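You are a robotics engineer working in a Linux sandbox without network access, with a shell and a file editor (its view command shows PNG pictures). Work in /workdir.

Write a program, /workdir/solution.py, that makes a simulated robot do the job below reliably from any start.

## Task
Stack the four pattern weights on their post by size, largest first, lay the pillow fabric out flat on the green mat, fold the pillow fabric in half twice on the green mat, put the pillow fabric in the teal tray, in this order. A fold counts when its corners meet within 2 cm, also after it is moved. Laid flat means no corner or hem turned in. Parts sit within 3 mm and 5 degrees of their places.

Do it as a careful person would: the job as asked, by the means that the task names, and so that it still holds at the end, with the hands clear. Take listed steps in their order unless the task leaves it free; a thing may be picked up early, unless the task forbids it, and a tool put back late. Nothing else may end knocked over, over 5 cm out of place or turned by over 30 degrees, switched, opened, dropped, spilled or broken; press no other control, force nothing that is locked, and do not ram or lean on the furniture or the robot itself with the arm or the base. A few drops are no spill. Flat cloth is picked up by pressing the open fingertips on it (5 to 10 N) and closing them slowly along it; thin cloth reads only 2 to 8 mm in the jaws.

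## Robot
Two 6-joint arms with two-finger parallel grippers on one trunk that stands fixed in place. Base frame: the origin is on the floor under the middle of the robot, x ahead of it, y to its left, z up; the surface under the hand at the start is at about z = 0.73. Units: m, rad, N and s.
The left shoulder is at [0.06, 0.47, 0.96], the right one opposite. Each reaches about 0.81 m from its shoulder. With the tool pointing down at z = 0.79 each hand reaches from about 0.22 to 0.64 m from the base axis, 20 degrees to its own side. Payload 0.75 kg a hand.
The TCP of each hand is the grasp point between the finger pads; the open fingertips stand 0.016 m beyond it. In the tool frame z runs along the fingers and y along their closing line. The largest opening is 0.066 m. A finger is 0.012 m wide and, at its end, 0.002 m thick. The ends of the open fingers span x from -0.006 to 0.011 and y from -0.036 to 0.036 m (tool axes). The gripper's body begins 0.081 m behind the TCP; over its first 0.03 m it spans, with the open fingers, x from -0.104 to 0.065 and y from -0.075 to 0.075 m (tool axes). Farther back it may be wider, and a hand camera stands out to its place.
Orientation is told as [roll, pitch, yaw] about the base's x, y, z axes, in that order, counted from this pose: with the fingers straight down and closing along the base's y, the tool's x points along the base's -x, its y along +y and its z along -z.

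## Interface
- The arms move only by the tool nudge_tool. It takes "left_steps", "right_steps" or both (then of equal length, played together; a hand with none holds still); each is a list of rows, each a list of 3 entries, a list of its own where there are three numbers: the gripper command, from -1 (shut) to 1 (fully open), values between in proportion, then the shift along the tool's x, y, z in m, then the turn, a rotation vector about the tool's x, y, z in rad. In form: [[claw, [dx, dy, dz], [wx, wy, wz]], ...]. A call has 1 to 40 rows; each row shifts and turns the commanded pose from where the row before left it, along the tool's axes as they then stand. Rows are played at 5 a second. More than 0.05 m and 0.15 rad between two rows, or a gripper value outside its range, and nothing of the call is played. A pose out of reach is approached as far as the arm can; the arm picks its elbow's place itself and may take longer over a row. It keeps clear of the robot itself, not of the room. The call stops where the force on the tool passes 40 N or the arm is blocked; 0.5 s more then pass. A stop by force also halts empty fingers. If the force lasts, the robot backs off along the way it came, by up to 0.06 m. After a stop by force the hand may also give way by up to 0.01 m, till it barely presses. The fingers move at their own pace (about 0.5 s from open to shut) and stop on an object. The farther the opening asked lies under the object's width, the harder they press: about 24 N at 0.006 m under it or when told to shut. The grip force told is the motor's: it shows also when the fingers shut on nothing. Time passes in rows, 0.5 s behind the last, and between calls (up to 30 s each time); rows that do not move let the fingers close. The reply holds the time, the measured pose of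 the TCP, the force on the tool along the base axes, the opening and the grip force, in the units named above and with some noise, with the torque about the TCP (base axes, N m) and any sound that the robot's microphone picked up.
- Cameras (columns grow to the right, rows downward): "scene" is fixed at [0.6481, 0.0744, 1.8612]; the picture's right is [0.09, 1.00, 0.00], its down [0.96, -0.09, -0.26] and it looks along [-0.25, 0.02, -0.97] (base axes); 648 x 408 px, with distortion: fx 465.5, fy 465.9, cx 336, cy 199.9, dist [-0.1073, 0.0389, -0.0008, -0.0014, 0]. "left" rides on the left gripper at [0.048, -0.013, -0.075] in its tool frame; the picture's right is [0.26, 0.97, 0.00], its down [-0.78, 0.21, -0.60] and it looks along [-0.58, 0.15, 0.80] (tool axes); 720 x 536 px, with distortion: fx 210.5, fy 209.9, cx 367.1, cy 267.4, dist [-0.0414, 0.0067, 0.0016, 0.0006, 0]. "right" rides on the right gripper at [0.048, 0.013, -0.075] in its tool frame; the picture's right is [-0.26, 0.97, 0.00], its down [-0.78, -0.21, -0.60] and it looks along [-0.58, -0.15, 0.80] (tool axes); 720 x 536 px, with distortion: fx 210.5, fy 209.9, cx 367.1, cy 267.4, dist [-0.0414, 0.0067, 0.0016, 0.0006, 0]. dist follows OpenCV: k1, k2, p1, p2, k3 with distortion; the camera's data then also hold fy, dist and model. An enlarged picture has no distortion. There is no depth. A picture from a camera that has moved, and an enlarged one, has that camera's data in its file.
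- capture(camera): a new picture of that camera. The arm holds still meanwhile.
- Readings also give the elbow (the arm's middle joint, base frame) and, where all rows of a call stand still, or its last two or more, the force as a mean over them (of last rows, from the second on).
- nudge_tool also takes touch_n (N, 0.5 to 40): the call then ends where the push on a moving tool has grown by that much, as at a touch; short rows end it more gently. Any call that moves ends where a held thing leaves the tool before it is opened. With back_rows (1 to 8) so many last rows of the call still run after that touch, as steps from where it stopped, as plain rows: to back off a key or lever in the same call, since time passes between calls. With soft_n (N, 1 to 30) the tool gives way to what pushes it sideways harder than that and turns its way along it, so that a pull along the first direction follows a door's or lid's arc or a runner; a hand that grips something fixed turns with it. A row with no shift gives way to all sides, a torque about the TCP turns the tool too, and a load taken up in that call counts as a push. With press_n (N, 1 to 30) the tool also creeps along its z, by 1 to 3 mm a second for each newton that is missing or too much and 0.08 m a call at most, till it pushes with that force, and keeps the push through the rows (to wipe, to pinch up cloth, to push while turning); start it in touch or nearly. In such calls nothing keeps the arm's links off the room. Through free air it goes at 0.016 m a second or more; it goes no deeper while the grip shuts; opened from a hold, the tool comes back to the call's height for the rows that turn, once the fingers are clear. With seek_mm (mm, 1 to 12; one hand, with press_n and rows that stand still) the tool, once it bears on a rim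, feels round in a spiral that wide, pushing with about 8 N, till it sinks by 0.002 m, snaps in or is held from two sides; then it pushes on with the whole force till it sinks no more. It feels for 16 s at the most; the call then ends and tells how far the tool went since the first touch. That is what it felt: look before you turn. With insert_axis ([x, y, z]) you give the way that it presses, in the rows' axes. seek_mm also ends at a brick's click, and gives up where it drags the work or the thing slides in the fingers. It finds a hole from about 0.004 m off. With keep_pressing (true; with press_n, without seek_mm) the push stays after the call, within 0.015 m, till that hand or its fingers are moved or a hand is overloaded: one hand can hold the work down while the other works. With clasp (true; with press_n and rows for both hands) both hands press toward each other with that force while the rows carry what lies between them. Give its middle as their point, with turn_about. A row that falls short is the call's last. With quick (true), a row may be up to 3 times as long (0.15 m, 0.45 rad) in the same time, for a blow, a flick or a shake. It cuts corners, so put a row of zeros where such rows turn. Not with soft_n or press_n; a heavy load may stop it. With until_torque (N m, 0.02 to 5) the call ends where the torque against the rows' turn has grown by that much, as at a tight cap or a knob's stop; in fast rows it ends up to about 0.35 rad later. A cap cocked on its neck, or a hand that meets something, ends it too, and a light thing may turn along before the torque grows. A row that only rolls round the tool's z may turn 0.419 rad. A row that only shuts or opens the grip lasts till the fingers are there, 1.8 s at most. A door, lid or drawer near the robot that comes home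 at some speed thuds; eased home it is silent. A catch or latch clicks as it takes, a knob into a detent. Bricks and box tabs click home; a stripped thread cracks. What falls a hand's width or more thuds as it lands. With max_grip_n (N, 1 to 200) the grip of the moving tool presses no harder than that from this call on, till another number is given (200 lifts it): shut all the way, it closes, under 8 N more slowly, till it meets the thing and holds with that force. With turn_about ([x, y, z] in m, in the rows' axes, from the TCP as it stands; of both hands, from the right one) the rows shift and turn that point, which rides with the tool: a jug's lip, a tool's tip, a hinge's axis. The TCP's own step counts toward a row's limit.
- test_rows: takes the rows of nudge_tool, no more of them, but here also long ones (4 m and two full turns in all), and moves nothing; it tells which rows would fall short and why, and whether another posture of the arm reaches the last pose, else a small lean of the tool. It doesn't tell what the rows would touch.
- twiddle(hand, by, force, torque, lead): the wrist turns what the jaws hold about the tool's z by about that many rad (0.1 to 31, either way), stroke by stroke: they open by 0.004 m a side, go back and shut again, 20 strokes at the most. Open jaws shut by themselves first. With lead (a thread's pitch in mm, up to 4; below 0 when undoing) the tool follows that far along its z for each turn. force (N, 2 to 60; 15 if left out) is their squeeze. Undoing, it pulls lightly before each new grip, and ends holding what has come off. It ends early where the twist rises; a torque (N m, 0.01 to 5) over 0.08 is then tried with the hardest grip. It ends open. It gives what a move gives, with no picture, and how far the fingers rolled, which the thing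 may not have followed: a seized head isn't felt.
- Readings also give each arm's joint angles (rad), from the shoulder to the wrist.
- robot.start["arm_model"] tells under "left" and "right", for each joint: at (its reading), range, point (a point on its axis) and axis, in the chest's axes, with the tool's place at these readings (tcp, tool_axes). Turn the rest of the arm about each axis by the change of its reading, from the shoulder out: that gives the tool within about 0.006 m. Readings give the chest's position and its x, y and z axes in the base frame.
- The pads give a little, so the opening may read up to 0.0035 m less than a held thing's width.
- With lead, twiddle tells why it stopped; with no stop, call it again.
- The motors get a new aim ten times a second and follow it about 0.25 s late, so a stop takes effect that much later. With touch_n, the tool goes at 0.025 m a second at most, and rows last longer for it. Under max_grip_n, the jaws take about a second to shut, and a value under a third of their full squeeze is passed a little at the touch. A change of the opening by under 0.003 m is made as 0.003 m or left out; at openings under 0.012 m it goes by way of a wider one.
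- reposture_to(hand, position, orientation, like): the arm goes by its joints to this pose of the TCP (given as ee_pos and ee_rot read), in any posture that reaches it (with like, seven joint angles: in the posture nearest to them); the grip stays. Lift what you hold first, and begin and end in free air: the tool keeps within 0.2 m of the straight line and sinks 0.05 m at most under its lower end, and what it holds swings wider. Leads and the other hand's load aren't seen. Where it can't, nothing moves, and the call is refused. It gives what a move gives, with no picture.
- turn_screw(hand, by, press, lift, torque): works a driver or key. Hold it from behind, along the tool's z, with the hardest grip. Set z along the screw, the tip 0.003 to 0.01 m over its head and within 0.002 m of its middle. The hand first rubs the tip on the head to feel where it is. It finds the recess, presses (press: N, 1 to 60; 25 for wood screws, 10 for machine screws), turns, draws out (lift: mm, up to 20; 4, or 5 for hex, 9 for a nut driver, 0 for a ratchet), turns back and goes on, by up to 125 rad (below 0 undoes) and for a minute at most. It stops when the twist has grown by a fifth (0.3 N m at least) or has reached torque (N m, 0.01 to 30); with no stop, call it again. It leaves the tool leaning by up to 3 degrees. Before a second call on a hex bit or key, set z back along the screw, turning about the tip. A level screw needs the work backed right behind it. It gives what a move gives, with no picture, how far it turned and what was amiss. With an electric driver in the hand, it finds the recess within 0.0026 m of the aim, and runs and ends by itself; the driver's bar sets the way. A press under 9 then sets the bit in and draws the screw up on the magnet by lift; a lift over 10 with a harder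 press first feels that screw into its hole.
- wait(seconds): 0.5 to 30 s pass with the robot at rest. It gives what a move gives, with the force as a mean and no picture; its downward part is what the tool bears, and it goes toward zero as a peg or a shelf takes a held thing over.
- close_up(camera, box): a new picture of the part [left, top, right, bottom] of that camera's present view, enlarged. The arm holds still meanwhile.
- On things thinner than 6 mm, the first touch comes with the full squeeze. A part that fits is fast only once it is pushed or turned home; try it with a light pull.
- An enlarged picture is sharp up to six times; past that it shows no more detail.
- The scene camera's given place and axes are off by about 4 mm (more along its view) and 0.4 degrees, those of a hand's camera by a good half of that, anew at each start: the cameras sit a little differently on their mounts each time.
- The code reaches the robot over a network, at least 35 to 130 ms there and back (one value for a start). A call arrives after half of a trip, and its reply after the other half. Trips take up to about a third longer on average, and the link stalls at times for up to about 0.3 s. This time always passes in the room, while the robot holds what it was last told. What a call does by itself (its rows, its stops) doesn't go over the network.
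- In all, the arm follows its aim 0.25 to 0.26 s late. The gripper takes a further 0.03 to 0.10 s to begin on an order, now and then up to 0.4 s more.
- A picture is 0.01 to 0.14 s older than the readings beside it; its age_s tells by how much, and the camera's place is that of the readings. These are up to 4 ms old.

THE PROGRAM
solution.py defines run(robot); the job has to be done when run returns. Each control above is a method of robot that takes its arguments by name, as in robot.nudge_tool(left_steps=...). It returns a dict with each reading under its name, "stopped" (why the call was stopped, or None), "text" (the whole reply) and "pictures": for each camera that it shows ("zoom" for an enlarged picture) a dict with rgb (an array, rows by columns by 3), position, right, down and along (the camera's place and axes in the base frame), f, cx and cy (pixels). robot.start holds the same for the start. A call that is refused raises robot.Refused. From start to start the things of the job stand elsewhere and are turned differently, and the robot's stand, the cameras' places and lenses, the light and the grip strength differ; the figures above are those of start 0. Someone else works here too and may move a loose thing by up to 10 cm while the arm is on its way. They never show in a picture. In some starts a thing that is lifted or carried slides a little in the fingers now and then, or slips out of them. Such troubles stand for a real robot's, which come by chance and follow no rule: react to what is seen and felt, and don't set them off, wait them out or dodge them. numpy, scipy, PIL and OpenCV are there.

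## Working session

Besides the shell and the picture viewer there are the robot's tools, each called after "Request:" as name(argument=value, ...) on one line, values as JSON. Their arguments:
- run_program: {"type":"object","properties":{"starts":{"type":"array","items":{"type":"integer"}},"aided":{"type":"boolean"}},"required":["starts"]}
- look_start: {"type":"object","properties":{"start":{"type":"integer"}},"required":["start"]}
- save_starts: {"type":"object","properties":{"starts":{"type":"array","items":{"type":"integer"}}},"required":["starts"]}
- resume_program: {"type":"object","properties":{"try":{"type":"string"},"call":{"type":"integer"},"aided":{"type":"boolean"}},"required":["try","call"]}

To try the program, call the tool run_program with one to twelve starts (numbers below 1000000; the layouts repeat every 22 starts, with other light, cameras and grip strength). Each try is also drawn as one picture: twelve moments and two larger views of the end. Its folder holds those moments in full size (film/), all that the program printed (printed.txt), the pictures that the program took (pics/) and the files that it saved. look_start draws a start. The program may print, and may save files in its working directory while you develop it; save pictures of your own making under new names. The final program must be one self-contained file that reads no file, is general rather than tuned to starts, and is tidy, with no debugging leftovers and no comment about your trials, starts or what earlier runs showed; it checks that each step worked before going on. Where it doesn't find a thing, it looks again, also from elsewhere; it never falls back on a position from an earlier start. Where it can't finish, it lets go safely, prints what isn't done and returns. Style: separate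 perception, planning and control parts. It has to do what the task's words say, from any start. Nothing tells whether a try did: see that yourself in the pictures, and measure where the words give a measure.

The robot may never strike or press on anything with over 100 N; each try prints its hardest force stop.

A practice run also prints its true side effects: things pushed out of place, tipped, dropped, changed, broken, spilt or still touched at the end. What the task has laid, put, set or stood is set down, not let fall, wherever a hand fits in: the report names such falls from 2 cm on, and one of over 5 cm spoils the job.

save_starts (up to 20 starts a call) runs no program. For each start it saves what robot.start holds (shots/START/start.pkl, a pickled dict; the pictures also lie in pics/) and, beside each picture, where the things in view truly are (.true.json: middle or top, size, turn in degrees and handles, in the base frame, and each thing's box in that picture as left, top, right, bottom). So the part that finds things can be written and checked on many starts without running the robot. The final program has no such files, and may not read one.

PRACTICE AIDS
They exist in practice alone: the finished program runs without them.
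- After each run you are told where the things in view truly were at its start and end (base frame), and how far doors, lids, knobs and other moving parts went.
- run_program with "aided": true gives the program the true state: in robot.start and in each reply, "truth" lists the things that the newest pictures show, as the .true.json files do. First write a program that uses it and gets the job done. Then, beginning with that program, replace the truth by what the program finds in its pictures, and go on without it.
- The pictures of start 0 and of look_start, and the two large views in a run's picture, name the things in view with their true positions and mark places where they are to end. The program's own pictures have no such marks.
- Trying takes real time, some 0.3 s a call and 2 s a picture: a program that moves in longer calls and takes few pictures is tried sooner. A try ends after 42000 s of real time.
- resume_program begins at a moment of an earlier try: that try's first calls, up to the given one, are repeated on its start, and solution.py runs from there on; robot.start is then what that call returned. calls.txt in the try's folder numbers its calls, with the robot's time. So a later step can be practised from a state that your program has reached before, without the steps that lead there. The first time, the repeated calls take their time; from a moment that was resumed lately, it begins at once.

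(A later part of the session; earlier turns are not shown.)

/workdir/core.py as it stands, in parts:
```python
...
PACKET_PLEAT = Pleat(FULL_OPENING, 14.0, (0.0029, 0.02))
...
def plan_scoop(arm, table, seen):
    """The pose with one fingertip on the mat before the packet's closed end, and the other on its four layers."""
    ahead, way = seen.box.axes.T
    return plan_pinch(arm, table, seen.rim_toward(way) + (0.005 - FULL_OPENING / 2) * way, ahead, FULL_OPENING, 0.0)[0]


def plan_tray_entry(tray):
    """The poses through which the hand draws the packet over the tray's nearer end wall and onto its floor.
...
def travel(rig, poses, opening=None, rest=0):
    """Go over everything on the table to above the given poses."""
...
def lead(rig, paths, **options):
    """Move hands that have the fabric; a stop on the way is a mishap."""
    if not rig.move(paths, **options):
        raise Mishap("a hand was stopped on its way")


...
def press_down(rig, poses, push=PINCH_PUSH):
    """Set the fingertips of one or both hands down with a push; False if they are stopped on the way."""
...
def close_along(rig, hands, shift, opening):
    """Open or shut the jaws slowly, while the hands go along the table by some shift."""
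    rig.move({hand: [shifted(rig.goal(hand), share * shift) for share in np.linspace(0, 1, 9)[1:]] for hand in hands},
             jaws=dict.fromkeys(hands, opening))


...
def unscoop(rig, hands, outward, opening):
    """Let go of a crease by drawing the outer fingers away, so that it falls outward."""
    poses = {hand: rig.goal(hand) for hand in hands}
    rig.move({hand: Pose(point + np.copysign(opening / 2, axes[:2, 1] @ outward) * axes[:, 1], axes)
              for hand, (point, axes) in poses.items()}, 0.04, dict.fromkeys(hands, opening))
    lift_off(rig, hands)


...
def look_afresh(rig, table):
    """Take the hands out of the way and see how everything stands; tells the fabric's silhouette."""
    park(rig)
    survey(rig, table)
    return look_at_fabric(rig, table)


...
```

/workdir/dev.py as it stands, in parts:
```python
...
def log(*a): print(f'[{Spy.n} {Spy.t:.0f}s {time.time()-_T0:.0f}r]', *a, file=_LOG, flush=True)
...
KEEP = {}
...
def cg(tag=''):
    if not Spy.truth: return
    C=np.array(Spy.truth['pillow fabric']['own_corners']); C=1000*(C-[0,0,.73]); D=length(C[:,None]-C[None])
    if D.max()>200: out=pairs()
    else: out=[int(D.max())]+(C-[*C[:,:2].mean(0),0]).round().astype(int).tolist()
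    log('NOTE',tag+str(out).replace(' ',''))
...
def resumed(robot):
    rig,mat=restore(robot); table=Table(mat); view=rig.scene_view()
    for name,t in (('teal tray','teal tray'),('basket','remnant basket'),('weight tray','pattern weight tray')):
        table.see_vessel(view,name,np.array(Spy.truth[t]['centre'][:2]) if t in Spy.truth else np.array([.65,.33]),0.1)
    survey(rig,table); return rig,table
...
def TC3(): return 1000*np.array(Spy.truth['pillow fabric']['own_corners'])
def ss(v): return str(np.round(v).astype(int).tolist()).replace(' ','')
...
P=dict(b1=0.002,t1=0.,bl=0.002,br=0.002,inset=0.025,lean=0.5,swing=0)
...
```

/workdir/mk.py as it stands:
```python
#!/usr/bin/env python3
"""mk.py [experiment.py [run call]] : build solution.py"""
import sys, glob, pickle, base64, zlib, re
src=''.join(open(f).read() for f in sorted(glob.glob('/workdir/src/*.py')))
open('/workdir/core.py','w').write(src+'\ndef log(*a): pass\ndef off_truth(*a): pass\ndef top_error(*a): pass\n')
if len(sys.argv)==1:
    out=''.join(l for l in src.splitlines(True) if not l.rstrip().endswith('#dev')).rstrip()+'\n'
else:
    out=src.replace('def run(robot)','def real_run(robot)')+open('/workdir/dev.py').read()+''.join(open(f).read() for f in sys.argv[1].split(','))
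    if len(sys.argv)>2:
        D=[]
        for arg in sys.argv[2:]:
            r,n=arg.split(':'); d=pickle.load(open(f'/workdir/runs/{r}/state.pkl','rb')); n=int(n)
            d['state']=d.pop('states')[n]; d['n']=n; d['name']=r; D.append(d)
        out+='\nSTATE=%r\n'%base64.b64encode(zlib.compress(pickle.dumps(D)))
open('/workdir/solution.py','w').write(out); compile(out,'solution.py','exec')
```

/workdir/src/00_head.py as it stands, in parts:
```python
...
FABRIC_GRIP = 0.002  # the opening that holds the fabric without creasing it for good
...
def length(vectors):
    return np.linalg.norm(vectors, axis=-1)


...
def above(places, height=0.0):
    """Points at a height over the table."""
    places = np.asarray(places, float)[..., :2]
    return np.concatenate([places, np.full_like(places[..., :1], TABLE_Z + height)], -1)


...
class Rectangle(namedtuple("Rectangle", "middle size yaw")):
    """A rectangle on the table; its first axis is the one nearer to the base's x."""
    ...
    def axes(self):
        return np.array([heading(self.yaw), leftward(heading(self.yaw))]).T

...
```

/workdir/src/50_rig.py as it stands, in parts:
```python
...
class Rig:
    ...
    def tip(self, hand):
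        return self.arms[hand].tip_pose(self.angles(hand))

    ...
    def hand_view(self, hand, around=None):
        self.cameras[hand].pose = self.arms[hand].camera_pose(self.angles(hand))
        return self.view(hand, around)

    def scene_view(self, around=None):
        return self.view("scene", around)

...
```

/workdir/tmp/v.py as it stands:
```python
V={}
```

```bash
cd /workdir && cat src/50_rig.py; cat e67.py; cat e38.py; cat dev.py | head -150
```

```text
# ========================================================================= control

class Rig:
    """The robot, moved by true fingertip poses and seen through calibrated cameras."""

    ROWS_A_SECOND = 5
    ROWS_A_CALL = 40
    # Friction leaves each joint about this far behind its command (rad), and weight this far beyond.
    LAG = np.array([0.003, 0.010, 0.008, 0.002, 0.003, 0.004])
    DROOP = np.array([0.0, 0.010, 0.008, 0.0, 0.0, 0.0])

    def __init__(self, robot):
        self.robot = robot
        self.reading = start = robot.start
        chest = Pose(np.array(start["chest position"]), np.array(start["chest axes"]).T)
        self.arms = {hand: ArmModel(start["arm_model"][hand], chest) for hand in HANDS}
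        self.cameras = {name: View(start["pictures"][name]) for name in ("scene", *HANDS)}
        self.scene = self.cameras["scene"]
        self.command = {hand: self.read_pose(hand) for hand in HANDS}
        self.aim = {hand: self.angles(hand) for hand in HANDS}
        self.lead = {hand: np.zeros(6) for hand in HANDS}
        self.jaws = {hand: FULL_OPENING for hand in HANDS}
        self.adrift = set(HANDS)
        for hand, arm in self.arms.items():
            tool, camera = self.read_pose(hand), self.cameras[hand].pose
            arm.mount = Pose((camera.point - tool.point) @ tool.axes - FINGERTIP, tool.axes.T @ camera.axes)

    # ---- readings

    def read_pose(self, hand):
        axes = Rotation.from_euler("xyz", self.reading[hand + "_ee_rot"]).as_matrix() @ TOOL_DOWN
        return Pose(np.array(self.reading[hand + "_ee_pos"]), axes)

    def angles(self, hand):
        """The joint angles, refined by the pose reading, which has more digits."""
        arm = self.arms[hand]
        told = np.array(self.reading[hand + "_joint angles"])[arm.JOINTS]
        refined, miss = arm.solve(self.read_pose(hand), told, arm.read_pose, ease=0.0, bent=False)
        return refined if miss < 3e-4 else told

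    def tip(self, hand):
        return self.arms[hand].tip_pose(self.angles(hand))

    def goal(self, hand):
        """The fingertip pose last asked for."""
        return self.arms[hand].tip_pose(self.aim[hand])

    def miss(self, hand):
        return np.clip(self.goal(hand).point - self.tip(hand).point, -0.006, 0.006)

    def opening(self, hand):
        return self.reading[hand + "_opening"]

    def holds(self, hand):
        return self.jaws[hand] < self.opening(hand) - 0.0012

    def push(self, hand):
        """How hard the hand bears down."""
        return self.reading[hand + "_wrist_force"][2]

    # ---- cameras

    def view(self, camera, around):
        """A camera's whole picture, or an enlarged one of the part around some points."""
        if around is None:
            view = View(self.robot.capture(camera=camera)["pictures"][camera])
        else:
            box = self.cameras[camera].box_around(around)
            view = View(self.robot.close_up(camera=camera, box=box)["pictures"]["zoom"])
        view.pose = self.cameras[camera].pose
        return view

    def hand_view(self, hand, around=None):
        self.cameras[hand].pose = self.arms[hand].camera_pose(self.angles(hand))
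        return self.view(hand, around)

    def scene_view(self, around=None):
        return self.view("scene", around)

    # ---- motion

    def move(self, paths, speed=0.2, jaws=None, rest=0, **options):
        """Lead the fingertips of one or both hands through poses, in step; False if stopped on the way."""
        arms = [self.arms[hand] for hand in paths]
        rows = [np.array([self.aim[hand] for hand in paths])]
        for goals in zip(*([path] if isinstance(path, Pose) else path for path in paths.values())):
            rows.extend(plan_leg(arms, rows[-1], goals, speed / self.ROWS_A_SECOND))
        return self.follow(dict(zip(paths, np.swapaxes(rows[1:] + rows[-1:] * rest, 0, 1))), jaws, **options)

    def steer(self, hand, pose, speed=0.06):
        """Move to a pose, aiming past it by as much as the hand has missed its last goal."""
        return self.move({hand: Pose(pose.point + self.miss(hand), pose.axes)}, speed)

    def set_jaws(self, jaws, rows=1, rest=0, **options):
        """Open or shut the jaws, evenly over some rows, with the arms still."""
        return self.play({hand: [self.command[hand]] * (rows + rest) for hand in jaws}, jaws, rows, **options)

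    def follow(self, tracks, jaws=None, **options):
        """Play joint tracks, commanding each joint ahead of its aim by what friction holds it back."""
        for hand in sorted(self.adrift.intersection(tracks)):
            if self.goal(hand).point[2] > TABLE_Z + 0.025:
                self.anchor(hand, self.aim[hand])
        commands = {hand: [] for hand in tracks}
        for hand, track in tracks.items():
            for angles in track:
                self.lead[hand] = np.clip(self.lead[hand] + 3 * (angles - self.aim[hand]), -self.LAG, self.LAG)
                self.aim[hand] = angles
                commands[hand].append(self.arms[hand].read_pose(angles + self.lead[hand] - self.DROOP))
        return self.play(commands, jaws or {}, **options)

    def swing(self, hand, pose):
        """Go to a pose in free air by the joints: rows cannot lead the wrist through its straight posture."""
        if not self.anchor(hand, self.arms[hand].solve(pose, self.aim[hand] * [1, 1, 1, 0, 1, 0], bent=False)[0]):
            raise Mishap("an arm cannot take its posture")

    def anchor(self, hand, angles):
        """Set an arm's command outright. Rows are relative to it, and it is unknown at first and after a stop."""
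        pose = self.arms[hand].read_pose(angles - self.DROOP)
        orientation = Rotation.from_matrix(pose.axes @ TOOL_DOWN).as_euler("xyz")
        try:
            self.reading = self.robot.reposture_to(hand=hand, position=pose.point.tolist(),
                                                   orientation=orientation.tolist(),
                                                   like=np.insert(angles, 2, 0.0).tolist())
        except self.robot.Refused:
            log('NOTE REFUSED', traceback.format_exc()[-200:].strip().splitlines()[-1])  #dev
            return False
        self.command[hand], self.aim[hand] = pose, angles
        self.adrift.discard(hand)
        return True

    def play(self, commands, jaws, jaw_rows=None, **options):
        """Go through commanded TCP poses; False if stopped by force or by the end of the reach.

        Soft things that settle in the jaws also end a call, so the rest is then played on."""
        total = len(next(iter(commands.values())))
        widths = {hand: np.interp(np.arange(total) + 1, [0, jaw_rows or total],
                                  [self.jaws[hand], jaws.get(hand, self.jaws[hand])]) for hand in commands}
        self.jaws.update(jaws)
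        done = 0
        while done < total:
            rows, origins = self.rows_for(commands, widths, done)
            self.reading = self.robot.nudge_tool(**rows, **options)
            if not self.reading["stopped"] and "out of reach" not in self.reading["text"]:
                done = origins[-1] + 1
                continue
            log('STOP', self.reading["stopped"])  #dev
            self.adrift.update(HANDS)
            settled = re.search(r"row (\d+).*left the tool", self.reading["text"])
            for hand in commands if settled else HANDS:
                self.command[hand] = self.arms[hand].read_pose(self.angles(hand) - self.DROOP)
            if not settled:
                for hand in HANDS:
                    self.aim[hand], self.lead[hand] = self.angles(hand), np.zeros(6)
                return False
            done = origins[min(int(settled[1]), len(origins)) - 1]
        return True

    def rows_for(self, commands, widths, first):
        """The rows of one call, from a given pose on, and the pose that each row leads toward."""
        rows, origins = {hand + "_steps": [] for hand in commands}, []
        for index in range(first, len(next(iter(commands.values())))):
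            legs = {hand: (self.command[hand], poses[index]) for hand, poses in commands.items()}
            parts = 1 + int(max(max(length(end.point - begin.point) / 0.0495,
                                    length(turn_vector(begin.axes.T @ end.axes)) / 0.149)
                                for begin, end in legs.values()))
            if len(origins) + parts > self.ROWS_A_CALL:
                break
            origins += [index] * parts
            for (hand, leg), part in product(legs.items(), range(1, parts + 1)):
                last, pose = self.command[hand], blend(*leg, part / parts)
                rows[hand + "_steps"].append([float(np.clip(2 * widths[hand][index] / FULL_OPENING - 1, -1, 1)),
                                              ((pose.point - last.point) @ last.axes).round(7).tolist(),
                                              turn_vector(last.axes.T @ pose.axes).round(7).tolist()])
                self.command[hand] = pose
        return rows, origins


def s1(rig,table,seen): seen,KEEP['side']=turn_strip(rig,table,seen); return seen
STAGES=[fold_lengthwise,s1,lambda r,t,s:fold_crosswise(r,t,s,KEEP['side']),turn_packet,put_in_tray]
def main(robot):
    rig,table=resumed(robot); P.update(V.get('P',{})); log('NOTE',str(V).replace("'",'').replace(' ','')); seen=look_afresh(rig,table); KEEP.update(V.get('keep',{}))
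    for k in range(V.get('from',0),V.get('to',5)):
        seen=STAGES[k](rig,table,seen); log('NOTE at',Spy.n)
def main(robot):
    rig=Rig(robot); table=Table(calibrate(rig)); KEEP.update(limit=V.get('limit',300),again=V.get('again',0),seed=V.get('seed',0)); CHOICES.update(V.get('choices',{})); P.update(V.get('P',{}))
    try:
        if V.get('weights'):
            park(rig); survey(rig,table); stack_weights(rig,table); Q=np.array(Spy.truth['weight post']['centre'])
            log('NOTE W',[ss(1000*(np.array(Spy.truth[n+' pattern weight']['centre'])-[*Q[:2],0.73])) for n in ('large','medium','small','tiny')])
        put_fabric_away(rig,table,[]); log('NOTE DONE',round(Spy.t))
    except StepFailed as e: log('NOTE FAILED',e)


# ---------------------------------------------------------------- development hooks
import pickle, time, base64, zlib, traceback
np.set_printoptions(precision=4, suppress=True, linewidth=220)
_LOG = open('log.txt', 'w'); _VIEWS = []; _T0 = time.time()
def log(*a): print(f'[{Spy.n} {Spy.t:.0f}s {time.time()-_T0:.0f}r]', *a, file=_LOG, flush=True)
class Spy:
    n = 0; t = 0.; truth = {}; rig = None; states = {}
    def __init__(s, robot): s._r = robot; s.start = robot.start; s.Refused = robot.Refused; Spy.truth = {t['name']: t for t in robot.start.get('truth', [])}
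    def __getattr__(s, name):
        def call(**kw):
            Spy.n += 1
            r = getattr(s._r, name)(**kw); Spy.t = r.get('t', Spy.t)
            Spy.truth.update({t['name']: t for t in r.get('truth', [])})
            extra = [l for l in r['text'].split('\n') if not l.startswith(('t:', 'left_', 'right_', 'chest', 'left joints', 'right joints', 'taken', 'stops so far')) and 'of its own' not in l]
            if extra: log('   >>', name, extra)
            if Spy.rig is not None:
                d = {k: v for k, v in Spy.rig.__dict__.items() if k in ('command', 'aim', 'lead', 'jaws', 'reading', 'adrift')}
                if 't' in r: d['reading'] = r
                d['reading'] = {k: v for k, v in d['reading'].items() if k not in ('pictures', 'truth', 'text', 'arm_model')}
                d['command'] = {h: tuple(p) for h, p in d['command'].items()}
                Spy.states[Spy.n] = pickle.dumps(d)
            return r
        return call
def _spy_view(name):
    plain = getattr(Rig, name)
    def f(self, *a, **k):
        v = plain(self, *a, **k)
        _VIEWS.append(dict(n=Spy.n, kind=name, hand=a[0] if a and isinstance(a[0], str) else None, pose=tuple(v.pose), focal=v.focal, centre=v.centre, distortion=v.distortion,
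                           png=cv2.imencode('.jpg', v.rgb, [cv2.IMWRITE_JPEG_QUALITY, 96, cv2.IMWRITE_JPEG_SAMPLING_FACTOR, cv2.IMWRITE_JPEG_SAMPLING_FACTOR_444])[1], tips={h: tuple(self.tip(h)) for h in HANDS}, opening={h: self.opening(h) for h in HANDS}, truth=dict(Spy.truth)))
        return v
    setattr(Rig, name, f)
_spy_view('hand_view'); _spy_view('scene_view')
_plain_init = Rig.__init__
def _init(self, robot): _plain_init(self, robot); Spy.rig = self
Rig.__init__ = _init
def where(rig, *hands):
    for h in hands or HANDS:
        t, g = rig.tip(h), rig.goal(h)
        log('  ', h, t.point, 'err', (1000 * (t.point - g.point)).round(1), np.degrees(turn_vector(t.axes @ g.axes.T)).round(1), 'F', rig.reading[h + '_wrist_force'], 'o', rig.opening(h), 'q', rig.angles(h).round(2))
def fab():
    f = Spy.truth.get('pillow fabric')
    if f: log('   fabric', f['own_corners'], 'open', f['lies_open'], 'top', f['top_z'], {k: v for k, v in f.items() if k not in ('name', 'corners', 'own_corners', 'lies_open', 'top_z', 'centre')}); return np.array(f['own_corners'])
def off_truth(name, p):
    name = {0.058: 'large', 0.05: 'medium', 0.042: 'small', 0.034: 'tiny'}[name] + ' pattern weight' if not isinstance(name, str) else {'basket': 'remnant basket', 'weight tray': 'pattern weight tray'}.get(name, name)
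    if name in Spy.truth and 'off' in KEEP: return 'off', (1000 * (p - KEEP['off'][:2] - Spy.truth[name]['centre'][:2])).round(1).tolist(), Spy.truth[name]['centre'][2]
KEEP = {}
def restore(robot):
    D = pickle.loads(zlib.decompress(base64.b64decode(STATE)))
    key = lambda r: np.r_[r['t'], r['left_ee_pos'], r['right_ee_pos']]
    d = min(D, key=lambda d: np.abs(key(pickle.loads(d['state'])['reading']) - key(robot.start)).sum()); Spy.which = D.index(d) if 0 else [x is d for x in D].index(True)
    log('resumed', d['name'], d['n'], key(pickle.loads(d['state'])['reading']) - key(robot.start))
    real = robot.start; robot.start = d['start']
    for p in robot.start['pictures'].values(): p['rgb'] = np.zeros(p['rgb'], np.uint8)
    rig = Rig(robot); rig.__dict__.update(pickle.loads(d['state'])); rig.command = {h: Pose(*p) for h, p in rig.command.items()}
    for h in HANDS: rig.arms[h].errors = d['errors'][h]
    rig.scene.pose = Pose(*d['scene']); Spy.n = d['n']; KEEP.update(d['keep'])
    return rig, Rectangle(*KEEP['mat'])
def run(robot):
    spy = Spy(robot)
    try: main(spy)
    except BaseException: log(traceback.format_exc()); print(traceback.format_exc()[-600:])
    rig = Spy.rig; st = dict(spy.start); st['pictures'] = {c: {**p, 'rgb': p['rgb'].shape} for c, p in st['pictures'].items()}
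    pickle.dump(dict(start=st, states=Spy.states, errors={h: rig.arms[h].errors for h in HANDS}, scene=tuple(rig.scene.pose), keep=KEEP), open('state.pkl', 'wb'))
    pickle.dump(_VIEWS, open('views.pkl', 'wb')); log('end')
FOCALS=[465,328,323,335,377,316,358,452,301,287,336,358,420,373,321,294,409,330,454,510,494,323]
def variant(rig, starts):
    return int(np.argmin([abs(FOCALS[s] + 0.5 - rig.scene.focal[0]) for s in starts]))
def true_obstacles():
    out = []; off = KEEP['off'][:2]
    for name, size, h in (('teal tray', None, 0.04), ('remnant basket', None, 0.06), ('pattern weight tray', None, 0.012), ('weight post', 0.088, 0.012), ('weight post', 0.05, 0.084)):
        t = Spy.truth.get(name)
        if t: out.append(Obstacle(Rectangle.around(Rectangle(np.array(t['centre'][:2]) + off, np.array([size, size] if size else t['size'][:2]), 0 if size else np.radians(t['yaw'])).corners), h))
        else: log('no truth of', name)
    return out
def gaps():
    if not Spy.truth: return
    C = np.array(Spy.truth['pillow fabric']['own_corners']); D = 1000 * length(C[:, None] - C[None]); log('   GAPS', [int(D[a, b]) for a, b in ((0, 1), (1, 2), (2, 3), (3, 0), (0, 2), (1, 3))])

def held_corners(rig):
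    if not Spy.truth: return ''
    C=np.array(Spy.truth['pillow fabric']['own_corners'])+KEEP['off']
    return ' '.join(f"{h[0]}{np.argmin(d)}:{1000*d.min():.0f}" for h in HANDS for d in [length(C-rig.tip(h).point)])
def tip_error(rig,h,tip):
    if not Spy.truth: return tip
    C=np.array(Spy.truth['pillow fabric']['own_corners'])+KEEP['off']; k=np.argmin(C[:,2]); top=rig.tip(OTHER[h]).point
    return str((1000*(top[2]-C[:,2])).round().astype(int).tolist()).replace(' ','')+('None' if tip is None else str((1000*(tip-C[k])@turn(bearing(rig.arms[h].outward(top))*UP)).round().astype(int).tolist()).replace(' ',''))
def which_corner(tip):
    if not Spy.truth: return ''
    d=length(TC()-tip.place); return f'c{np.argmin(d)}:{1000*d.min():.0f}'
def TC(): return np.array(Spy.truth['pillow fabric']['own_corners'])[:,:2]+KEEP['off'][:2]
def cg(tag=''):
    if not Spy.truth: return
    C=np.array(Spy.truth['pillow fabric']['own_corners']); C=1000*(C-[0,0,.73]); D=length(C[:,None]-C[None])
    if D.max()>200: out=pairs()
    else: out=[int(D.max())]+(C-[*C[:,:2].mean(0),0]).round().astype(int).tolist()
    log('NOTE',tag+str(out).replace(' ',''))
def mark():
    if Spy.truth: C=np.array(Spy.truth['pillow fabric']['own_corners']); k=sorted(np.argsort(C[:,2])[:2],key=lambda i:C[i,1]); KEEP['mark']=(k,C[k,:2])
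def moved():
    if Spy.truth: k,B=KEEP['mark']; log('NOTE mv'+str((1000*(np.array(Spy.truth['pillow fabric']['own_corners'])[k,:2]-B)).round().astype(int).tolist()).replace(' ',''))
def top_error(place):
    if not Spy.truth: return ''
    C=np.array(Spy.truth['pillow fabric']['own_corners'])+KEEP['off']; k=np.argmax(C[:,2]-(length(C[:,:2]-place)>0.06))
    return str((1000*(place-C[k,:2])).round().astype(int).tolist()).replace(' ','')
def resumed(robot):
    rig,mat=restore(robot); table=Table(mat); view=rig.scene_view()
    for name,t in (('teal tray','teal tray'),('basket','remnant basket'),('weight tray','pattern weight tray')):
        table.see_vessel(view,name,np.array(Spy.truth[t]['centre'][:2]) if t in Spy.truth else np.array([.65,.33]),0.1)
    survey(rig,table); return rig,table
def polar(tag):
    f=Spy.truth['pillow fabric']; C=1000*np.array(f['own_corners']); m=C[:,:2].mean(0); r=unit(m-1000*np.array(f['centre'][:2]))
    P=(C[:,:2]-m)@np.array([r,leftward(r)]).T; s=lambda v:str(v.round().astype(int).tolist()).replace(' ','')
    log('NOTE',tag,int(length(C[:,None]-C[None]).max()),'r'+s(P[:,0]),'t'+s(P[:,1]),'z'+s(C[:,2]-730))
def modes(tag):
    if not Spy.truth: return
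    f=Spy.truth['pillow fabric']; C=1000*np.array(f['own_corners']); m=C[:,:2].mean(0); r=unit(m-1000*np.array(f['centre'][:2]))
    P=(C[:,:2]-m)@np.array([r,leftward(r)*KEEP.get('tsign',1)]).T; s=lambda v:str(v.round().astype(int).tolist()).replace(' ','')
    M=np.array([[1,-1,-1,1],[-1,-1,1,1],[1,-1,1,-1]])/2   # half c0c3 - c1c2, inner - outer, skew
    log('NOTE',tag,int(length(C[:,None]-C[None]).max()),'r'+s(M@P[:,0])+'t'+s(M@P[:,1])+'z%d'%(C[:,2].max()-730))
def TC3(): return 1000*np.array(Spy.truth['pillow fabric']['own_corners'])
def ss(v): return str(np.round(v).astype(int).tolist()).replace(' ','')
def pairs(): C=TC3(); return ss(C[0]-C[1])+ss(C[3]-C[2])
P=dict(b1=0.002,t1=0.,bl=0.002,br=0.002,inset=0.025,lean=0.5,swing=0)
CHOICES={}
def draw(rig):
    rng=KEEP.setdefault('rng',np.random.default_rng(int(rig.scene.focal[0]*100)+KEEP.get('seed',0)))
    for k,v in CHOICES.items(): P[k]=v[rng.integers(len(v))]
    log('NOTE P',' '.join(f'{k}={P[k]}' for k in CHOICES))
def swing_test(rig,fold):
    g={h:rig.goal(h) for h in HANDS}
    if P['swing'] and fold is FIRST_FOLD and g['left'].point[2]>0.85:
        cg('pre'); rig.move({h:[raised(shifted(g[h],[d,0]),0.02) for d in [0,-0.092]*4] for h in HANDS},speed=0.24,rest=4); rig.move(g,speed=0.1,rest=3)
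def true_slant():
    if not Spy.truth: return ''
    d=TC()[1]-TC()[3]; return np.sign(d[0]*d[1])
def halves():
    C=TC3(); j=int(np.argsort(length(C-C[0]))[1]); KEEP['H']=np.array([1 if i in (0,j) else -1 for i in range(4)]); KEEP['L']=np.array([1 if i in (0,4-j) else -1 for i in range(4)])
    KEEP['L']*=1 if KEEP['L']@C[:,2]>0 else -1
def md(tag,r):
    """modes along r (from the crease to the ends) and t (from the first crease to the hems): half, outer-inner, skew"""
    C=TC3(); r=unit(np.array(r,float)); t=leftward(r); t=t*np.sign(t@(C[:,:2].mean(0)-1000*np.array(Spy.truth['pillow fabric']['centre'][:2])))
    H=KEEP['H']*(1 if KEEP['H']@C[:,2]>0 else -1); M=np.array([H,KEEP['L'],[1,-1,1,-1]])/2
    log('NOTE',tag,int(length(C[:,None]-C[None]).max()),'r'+ss(M@C[:,:2]@r)+'t'+ss(M@C[:,:2]@t)+'z'+ss(C[:,2]-730))
def two(tag):
    if not Spy.truth: return
    C=TC3(); j=np.argsort(length(C-C[0]))[1]; k,l=[i for i in (1,2,3) if i!=j]; log('NOTE',tag,f'0-{j}'+ss(C[0]-C[j])+f'{k}-{l}'+ss(C[k]-C[l]))

def relate():
```

```bash
cd /workdir && sed -n 150,200p dev.py; cat tmp/hv.py; cat tmp/t3.py; bash tmp/nt.sh 120; awk -F'[][ ]' '$2>=196' runs/120_start7/log.txt | cut -c1-230 | head -60; cat src/00_head.py | sed -n 1,70p
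```

```text
def relate():
    if not Spy.truth: return
    C=TC3(); k=np.argsort(C[:,0]); mv=sorted(k[:2],key=lambda i:C[i,2]); low=mv[0]; st=sorted(k[2:],key=lambda i:abs(i-low)==2)
    KEEP['rel']=[(st[1],st[0]),(mv[1],st[0]),(mv[0],st[0])]; log('NOTE near',ss(C[mv[0]]-C[mv[1]]))
def shot(rig,h):
    if not Spy.truth: return
    rig.hand_view(h); C=TC3(); log('NOTE',*[ss(C[a]-C[b]) for a,b in KEEP['rel'][1:]])
import sys; sys.path.insert(0,'/workdir')
from ld import *
# hv.py NNN cols start:a-b,...  hand views (upright crop) and zoomed scene views, with true corners
ims=[];lab=[]; cols=int(sys.argv[2]); w=1920//cols; R=float(os.environ.get('R',0.13))
for a in sys.argv[3:]:
    *rr,s,ns=a.split(':'); sys.argv[1]=(rr or [sys.argv[1]])[0]; r=glob.glob(f'/workdir/runs/{sys.argv[1]}_start{s}')+glob.glob(f'/workdir/runs/{sys.argv[1]}_start{s}_*'); r=os.path.basename(r[0]); K=state(r)['keep']; V=views(r)
    for n in ns.split(','):
        a,b=map(int,(n.split('-')*2)[:2])
        for v in V:
            if not a<=v.n<=b or (not v.hand and (v.focal[0]<560 or os.environ.get("H"))): continue
            f=v.truth.get('pillow fabric'); C=np.array(f['own_corners'])+K['off'] if f else []
            if v.hand:
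                im=v.rgb.copy(); Q=[np.ravel(v.pixels(c)) for c in C]
                if np.any(v.distortion): im=im[40:340,170:570]; Q=[q-[170,40] for q in Q]
                Q=[(np.array(im.shape[1::-1])-1-q)*w/im.shape[1] for q in Q]; im=cv2.resize(im[::-1,::-1],(w,w*im.shape[0]//im.shape[1]),interpolation=cv2.INTER_CUBIC)
            else:
                mid=hit_level(v.pose.point,v.rays(np.array([v.rgb.shape[1::-1]])/2))[0]; span=min(R*2,abs(v.pose.point[2]-.73)*v.rgb.shape[0]/2/v.focal[0]*1.15)
                t=TopView(v,mid,span,2*span/w); im=t.rgb[w//8:-w//8-1,:w].copy(); Q=[((hit_level(v.pose.point,(c-v.pose.point)[None])[0]-t.origin)/t.step)[::-1]-[0,w//8] for c in C]
            for k,(q,c) in enumerate(zip(Q,C)):
                q=tuple(int(x) for x in np.clip(q,-999,9999)); cv2.circle(im,q,2,(0,0,255),-1); cv2.putText(im,f'{k}',(q[0]+3,q[1]-2),0,0.45,(0,255,255),1,cv2.LINE_AA)
            ims.append(im); lab.append(f'{s}:{v.n} {(v.hand or " ")[0]}')
sheet(ims,cols,labels=lab)
import sys; sys.path.insert(0,'/workdir')
from ld import *
# t3.py NNN cols width start:first-last ...  (zoom top views only)
ims=[];lab=[]; w=int(sys.argv[3]); reach=float(os.environ.get('R',0.3))
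for a in sys.argv[4:]:
    s,rg=a.split(':'); a,b=map(int,rg.split('-')); r=f'{sys.argv[1]}_start{s}'; mat=Rectangle(*state(r)['keep']['mat'])
    for v in views(r):
        if v.kind=='scene_view' and v.focal[0]>560 and a<=v.n<=b:
            t=TopView(v,mat.middle,reach,2*reach/w); im=t.rgb.copy(); f=v.truth.get('pillow fabric')
            if f:
                off=mat.middle-v.truth['green mat']['top'][:2]
                for k,c in enumerate(f['own_corners']):
                    c=np.array(c)+np.r_[off,0]; p=hit_level(v.pose.point,(c-v.pose.point)[None])[0]
                    q=tuple(int(x) for x in ((p-t.origin)/t.step)[::-1]); cv2.circle(im,q,3,(0,0,255),-1); cv2.putText(im,f'{k}:{1000*(c[2]-.73):.0f}',(q[0]+4,q[1]),0,0.45,(0,255,255),1,cv2.LINE_AA)
            ims.append(im[int(w*.1):int(w*.9)]); lab.append(f'{s}:{v.n}')
sheet(ims,int(sys.argv[2]),labels=lab)
== 120_start7
136 {}|143 axis 0.89 0 -0.04|144 axis 0.77 0 -0.04|147 Pl0.0027|148 Pr0.0023|150 STOP (left hand): LT|160 FOLD[0,-437,0][3,-439,2]|160 size [18,16] 1.045|160 at 160|161 axis 0.7 7 -0.04|167 right 0-3[-9,0,-2]1-2[-12,1,0]|171 FOLD[-419,-12,0][-422,-11,2]|171 size [16,0] 1.03|171 at 171|172 near [-9,0,-2]|177 Pr0.0025|178 Pl0.0047|184 [-27,5,44] [-38,3,15]|186 [-10,6,47] [-32,-4,34]|188 [-14,16,49] [-31,2,35]|191 [-11,14,48] [-31,2,35]|196 FOLD[22,[-5,-3,15],[-9,0,1],[3,0,1],[12,2,1]]|196 size [18,4] 1.063|196 at 196|207 FOLD[23,[-2,6,15],[2,9,1],[0,-3,1],[1,-12,1]]|207 size [17,7] 1.076|207 at 207|212 Pl0.0051|221 FOLD[47,[5,25,32],[6,-8,5],[-4,-5,5],[-6,-12,5]]|221 size [20,6] 1.065|221 in 3|221 at 221|
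[196 278s 273r]    fabric [[0.578, -0.099, 0.745], [0.574, -0.096, 0.731], [0.586, -0.096, 0.731], [0.595, -0.094, 0.731]] open 0.27 top 0.757 {}
[196 278s 273r]    seen 0.0358 Rectangle(middle=array([ 0.4688, -0.0185]), size=array([0.2218, 0.1731]), yaw=np.float64(0.09535110394465408))
[196 278s 273r] NOTE FOLD[22,[-5,-3,15],[-9,0,1],[3,0,1],[12,2,1]]
[196 278s 273r] NOTE size [18,4] 1.063
[196 278s 273r] NOTE at 196
[199 286s 280r]    left [ 0.4696 -0.0213  0.7346] err [ 1.5 -5.9 12.1] [-1.  -1.2 -0.5] F [1.4, -2.3, 17.7] o 0.0652 q [ 0.95  1.18  0.66 -0.22  1.01  0.89]
[200 286s 282r]    left [ 0.4694 -0.021   0.7349] err [ 1.3 -5.4 10.3] [-0.8 -1.1 -0.4] F [-7.6, 6.7, 12.5] o 0.0652 q [ 0.95  1.18  0.65 -0.21  1.02  0.89]
[201 292s 310r]    left [0.3707 0.0311 0.7335] err [ 6.3 -7.1 10.3] [-1.6 -1.1  0.5] F [4.5, -7.0, 10.2] o 0.0648 q [ 0.94  0.9   1.18  0.1   0.96 -0.95]
[201 292s 310r]    right [ 0.1557 -0.221   1.0006] err [-1.9 -2.4  0.6] [ 0.1 -0.1 -0.1] F [1.9, 1.4, 0.4] o 0.05 q [ 1.16 -0.29  2.03 -0.02  1.42 -0.04]
[205 296s 319r] post [ 0.5639 -0.3547] 0.79 ('off', [-1.1, 2.3], 0.772)
[205 296s 319r] teal tray [0.3854 0.3746] 0.85 ('off', [-0.6, -0.4], 0.75)
[205 296s 320r] basket [0.6421 0.3222] 0.67 ('off', [0.1, -1.8], 0.76)
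[205 296s 320r] weight tray [ 0.3507 -0.404 ] 0.79 ('off', [0.7, 1.0], 0.736)
[207 296s 323r]    fabric [[0.29, -0.069, 0.745], [0.294, -0.066, 0.731], [0.292, -0.078, 0.731], [0.293, -0.087, 0.731]] open 0.27 top 0.756 {}
[207 296s 323r]    seen 0.0363 Rectangle(middle=array([0.365 , 0.0324]), size=array([0.1723, 0.2245]), yaw=np.float64(-0.02073577172152046))
[207 296s 323r] NOTE FOLD[23,[-2,6,15],[2,9,1],[0,-3,1],[1,-12,1]]
[207 296s 323r] NOTE size [17,7] 1.076
[207 296s 323r] NOTE at 207
[210 303s 329r]    left [0.365  0.1112 0.7317] err [  3.  -10.   10.1] [-1.4 -0.9 -0.7] F [-1.2, -0.2, 19.4] o 0.0648 q [0.84 0.73 1.54 0.11 0.8  0.74]
[212 312s 376r] PINCHED left 0.0051
[214 312s 379r] post [ 0.5639 -0.3547] 0.79 ('off', [-1.1, 2.3], 0.772)
[214 312s 379r] teal tray [0.3859 0.3745] 0.72 ('off', [-0.1, -0.5], 0.75)
[214 312s 380r] basket [0.6422 0.3223] 0.66 ('off', [0.2, -1.7], 0.76)
[214 312s 380r] weight tray [ 0.3507 -0.404 ] 0.79 ('off', [0.7, 1.0], 0.736)
[219 325s 424r] post [ 0.5639 -0.3547] 0.79 ('off', [-1.1, 2.3], 0.772)
[219 325s 425r] teal tray [0.3842 0.3739] 0.82 ('off', [-1.8, -1.1], 0.75)
[219 325s 425r] basket [0.6421 0.3222] 0.67 ('off', [0.1, -1.8], 0.76)
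[219 325s 426r] weight tray [ 0.3507 -0.4039] 0.79 ('off', [0.7, 1.1], 0.736)
[221 325s 428r]    fabric [[0.304, 0.31, 0.762], [0.305, 0.277, 0.735], [0.295, 0.28, 0.735], [0.293, 0.273, 0.735]] open 0.27 top 0.763 {}
[221 325s 428r]    seen 0.0359 Rectangle(middle=array([0.3782, 0.3782]), size=array([0.1753, 0.2231]), yaw=np.float64(-0.1679197635805482))
[221 325s 428r] NOTE FOLD[47,[5,25,32],[6,-8,5],[-4,-5,5],[-6,-12,5]]
[221 325s 428r] NOTE size [20,6] 1.065
[221 325s 428r] NOTE in 3
[221 325s 428r] NOTE at 221
[221 325s 428r] end
"""Stack the pattern weights on their post, then spread, fold and put away the pillow fabric.

Parts, in order: geometry, perception (pictures to places), planning (places to
hand poses), control (hand poses to robot calls) and the job that ties them up.

All places are told in the base frame as pinned to the cutting mat: its inch grid
is the target against which the scene camera and both arms are calibrated.
"""
import re
from collections import namedtuple
from itertools import product

import cv2
import numpy as np
from scipy import ndimage
from scipy.interpolate import interp1d
from scipy.optimize import least_squares
from scipy.spatial.transform import Rotation

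STEPS = ("stack the weights on their post", "lay the fabric out flat", "fold it in half twice", "put it in the teal tray")
FABRIC_ROUNDS = 8
HANDS = ("left", "right")
OTHER = {"left": "right", "right": "left"}
SIDE = {"left": 1.0, "right": -1.0}
TABLE_Z = 0.73
GRID_PITCH = 0.0254
MAT_SIZE = np.array([0.42, 0.52])
FULL_OPENING = 0.066
FINGERTIP = np.array([0.003, 0.0, 0.0155])  # from the TCP, in tool axes
FABRIC_SIZE = np.array([0.31, 0.435])
STRIP_SIZE = FABRIC_SIZE * [0.5, 1]  # folded once
PACKET_SIZE = FABRIC_SIZE / 2  # folded twice
WEIGHT_DIAMETERS = (0.058, 0.050, 0.042, 0.034)
WEIGHT_THICKNESS = 0.014
WEIGHT_HOLE = 0.011
WEIGHT_UNDER_TIPS = 0.0025  # how far a held weight stands out below the fingertips
POST_BASE_DIAMETER = 0.09
POST_BASE_HEIGHT = 0.012
POST_HEIGHT = 0.084
TRAVEL_HEIGHT = 0.125
PINCH_PUSH = 4.5
FABRIC_GRIP = 0.002  # the opening that holds the fabric without creasing it for good
AIR_GRIP = 0.0008  # the opening that holds a single corner
STROKING_JAWS = 0.006
PLEAT_WIDTH = 0.048  # how much of a hem a pinch gathers
HEM_SPAN = 0.35  # between two hands that hold a long hem taut by its gathered ends
TOOL_DOWN = np.diag([-1.0, 1.0, -1.0])
UP = np.array([0.0, 0.0, 1.0])


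class StepFailed(Exception):
    """A step of the job cannot be completed."""


class Mishap(Exception):
    """The fabric has not gone as meant, and has to be taken up afresh."""


# ======================================================================== geometry

Pose = namedtuple("Pose", "point axes")


def turn(vector):
    """Rotation matrix of a rotation vector."""
    return cv2.Rodrigues(np.asarray(vector, float))[0]


def turn_vector(matrix):
    return Rotation.from_matrix(matrix).as_rotvec()
```

```bash
cd /workdir && R=0.17 python3 tmp/hv.py 120 4 7:184-221
```

```text
(no output)
```

View /workdir/tmp/a.png

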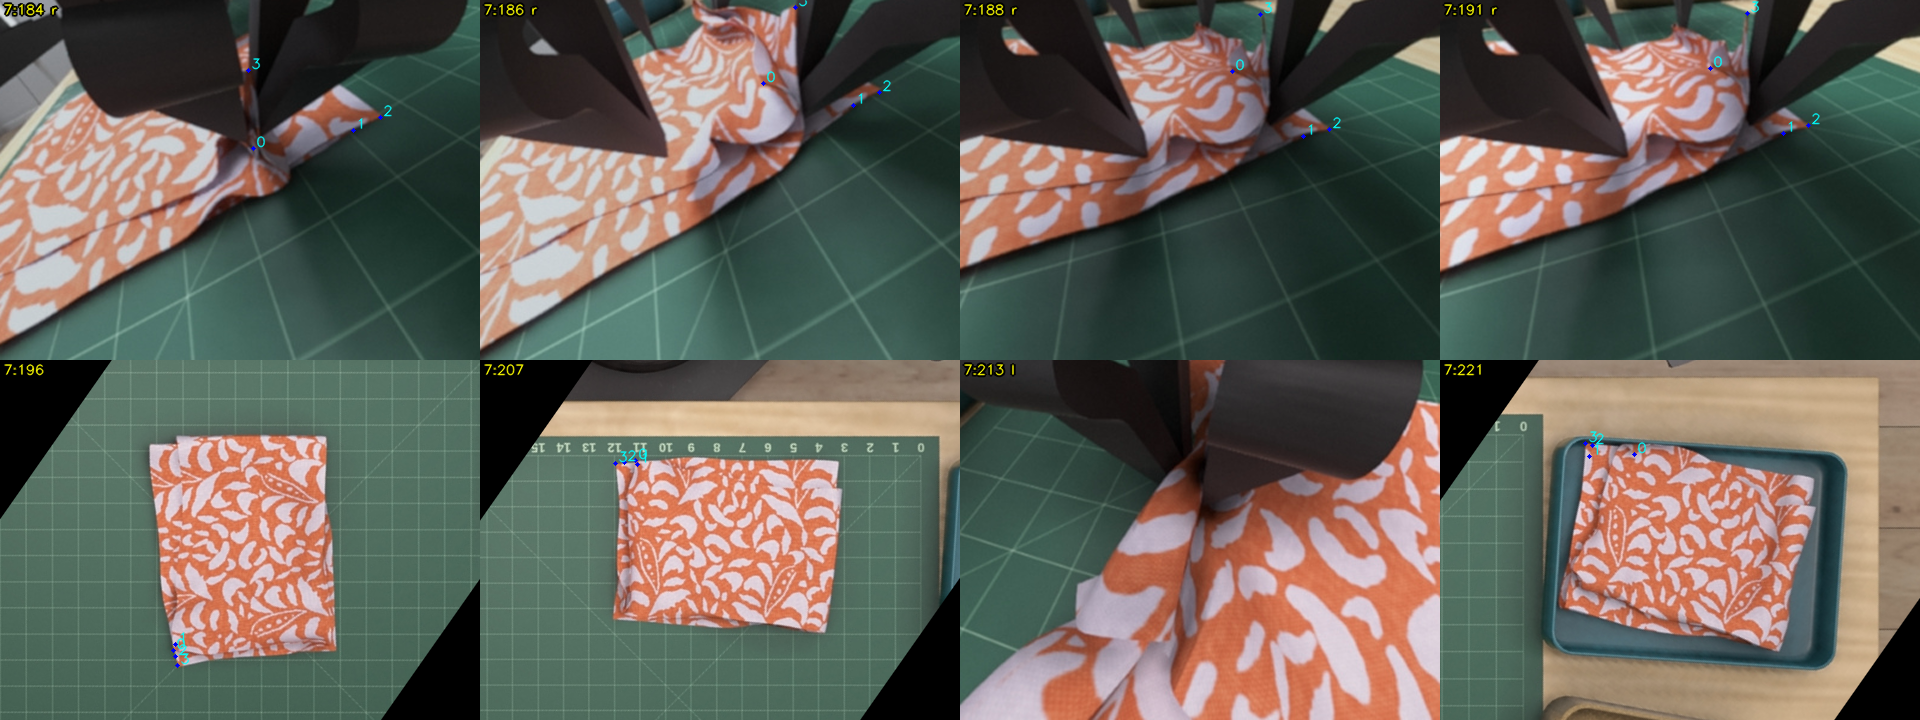

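```bash
cd /workdir && cat v.sh; cat > e68.py <<'E'
def tr(rig,tag):
    rig.hand_view('left'); rig.scene_view(above(Rectangle(rig.tip('left').point[:2]-[0,0.08],np.array([.3,.4]),0).corners)); C=TC3(); t=1000*(rig.tip('left').point-KEEP['off'])
    log('NOTE',tag,int(length(C[:,None]-C[None]).max()),ss(t-[0,0,730]),*[ss(c-[t[0],t[1],730]) for c in C])
def main(robot):
    rig,table=resumed(robot); P.update(V.get('P',{})); seen=look_afresh(rig,table); cg('pre')
    grips = {"left": plan_scoop(rig.arms["left"], table, seen)}
    travel(rig, grips, PACKET_PLEAT.width)
    press_down(rig,grips,14.); tr(rig,'down')
    close_along(rig,grips,np.zeros(2),FABRIC_GRIP); tr(rig,'shut')
    tray = table.vessels["teal tray"].outline; log('NOTE tray',tray)
    for pose in plan_tray_entry(tray):
        lead(rig, {"left": pose}, speed=0.08, rest=1); tr(rig,'st')
    unscoop(rig, ["left"], tray.axes[:, 1], 0.04)
    look_afresh(rig,table); cg('end')
E
./v.sh e68.py '{}' 120_start7:207
```

```text
#!/bin/bash
# v.sh experiment 'variant' run:call...
e=$1; echo "V=$2" > tmp/v.py; shift; shift; ./mk.py $e,tmp/v.py "$@"
```

Request:
resume_program(try="120_start7", call=207, aided=true)

```text
start 7: the program ran to its end; ended at 330 s after 35 calls; force stops 0; side effects: none; picture: runs/121_start7/film.png
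truly, at the start (base frame, m): weight post middle [0.573, -0.366, 0.772], turned 131.0 degrees; large pattern weight middle [0.403, -0.447, 0.744], turned -94.0 degrees; medium pattern weight middle [0.324, -0.37, 0.744], turned 111.0 degrees; small pattern weight middle [0.325, -0.443, 0.744], turned 1.0 degrees; tiny pattern weight middle [0.408, -0.371, 0.744], turned -94.0 degrees; pillow fabric middle [0.65, 0.318, 0.753], its own corners [[0.746, 0.395, 0.745], [0.574, 0.422, 0.739], [0.54, 0.251, 0.739], [0.741, 0.222, 0.747]], 27% lying open; green mat top [0.475, -0.025, 0.73], turned 90.0 degrees; fabric tray top [0.394, 0.366, 0.734], turned -94.0 degrees; pattern weight tray middle [0.358, -0.414, 0.736], turned -94.0 degrees; teal tray middle [0.394, 0.366, 0.75], turned -94.0 degrees; remnant basket middle [0.65, 0.315, 0.76], turned -100.0 degrees
truly, at the end (base frame, m): weight post middle [0.573, -0.366, 0.772], turned 131.0 degrees; large pattern weight middle [0.403, -0.447, 0.744], turned -94.0 degrees; medium pattern weight middle [0.324, -0.37, 0.744], turned 111.0 degrees; small pattern weight middle [0.325, -0.443, 0.744], turned 1.0 degrees; tiny pattern weight middle [0.408, -0.371, 0.744], turned -94.0 degrees; pillow fabric middle [0.392, 0.361, 0.74], its own corners [[0.3, 0.286, 0.749], [0.321, 0.256, 0.739], [0.306, 0.273, 0.735], [0.302, 0.271, 0.736]], 26% lying open; green mat top [0.475, -0.025, 0.73], turned 90.0 degrees; fabric tray top [0.394, 0.366, 0.734], turned -94.0 degrees; pattern weight tray middle [0.358, -0.414, 0.736], turned -94.0 degrees; teal tray middle [0.394, 0.366, 0.75], turned -94.0 degrees
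```

```bash
cd /workdir && grep NOTE runs/121_start7*/log.txt; R=0.2 python3 tmp/hv.py 121 5 7:212-260
```

```text
[213 302s 361r] NOTE pre[23,[-2,6,15],[2,9,1],[0,-3,1],[1,-12,1]]
[218 309s 370r] NOTE down 23 [372,103,2] [-82,-172,15] [-78,-169,1] [-80,-181,1] [-79,-190,1]
[221 312s 385r] NOTE shut 24 [371,101,2] [-84,-147,16] [-80,-144,1] [-83,-156,1] [-82,-166,1]
[221 312s 385r] NOTE tray Rectangle(middle=array([0.3854, 0.3746]), size=array([0.2 , 0.26]), yaw=np.float64(-0.05999999999999939))
[224 314s 400r] NOTE st 24 [381,187,68] [-90,-128,16] [-86,-127,1] [-89,-139,1] [-89,-147,1]
[227 316s 411r] NOTE st 22 [385,266,67] [-94,-132,15] [-89,-131,1] [-93,-143,2] [-93,-150,1]
[230 318s 423r] NOTE st 30 [391,333,33] [-100,-125,11] [-77,-143,1] [-93,-129,1] [-96,-131,1]
[233 321s 439r] NOTE st 38 [397,435,22] [-98,-146,19] [-76,-176,9] [-92,-159,5] [-96,-161,6]
[236 322s 450r] NOTE st 38 [397,435,11] [-98,-146,19] [-76,-176,9] [-92,-159,5] [-96,-161,6]
[242 328s 471r] NOTE end[37,[-7,14,19],[14,-16,9],[-1,2,5],[-5,0,6]]
```

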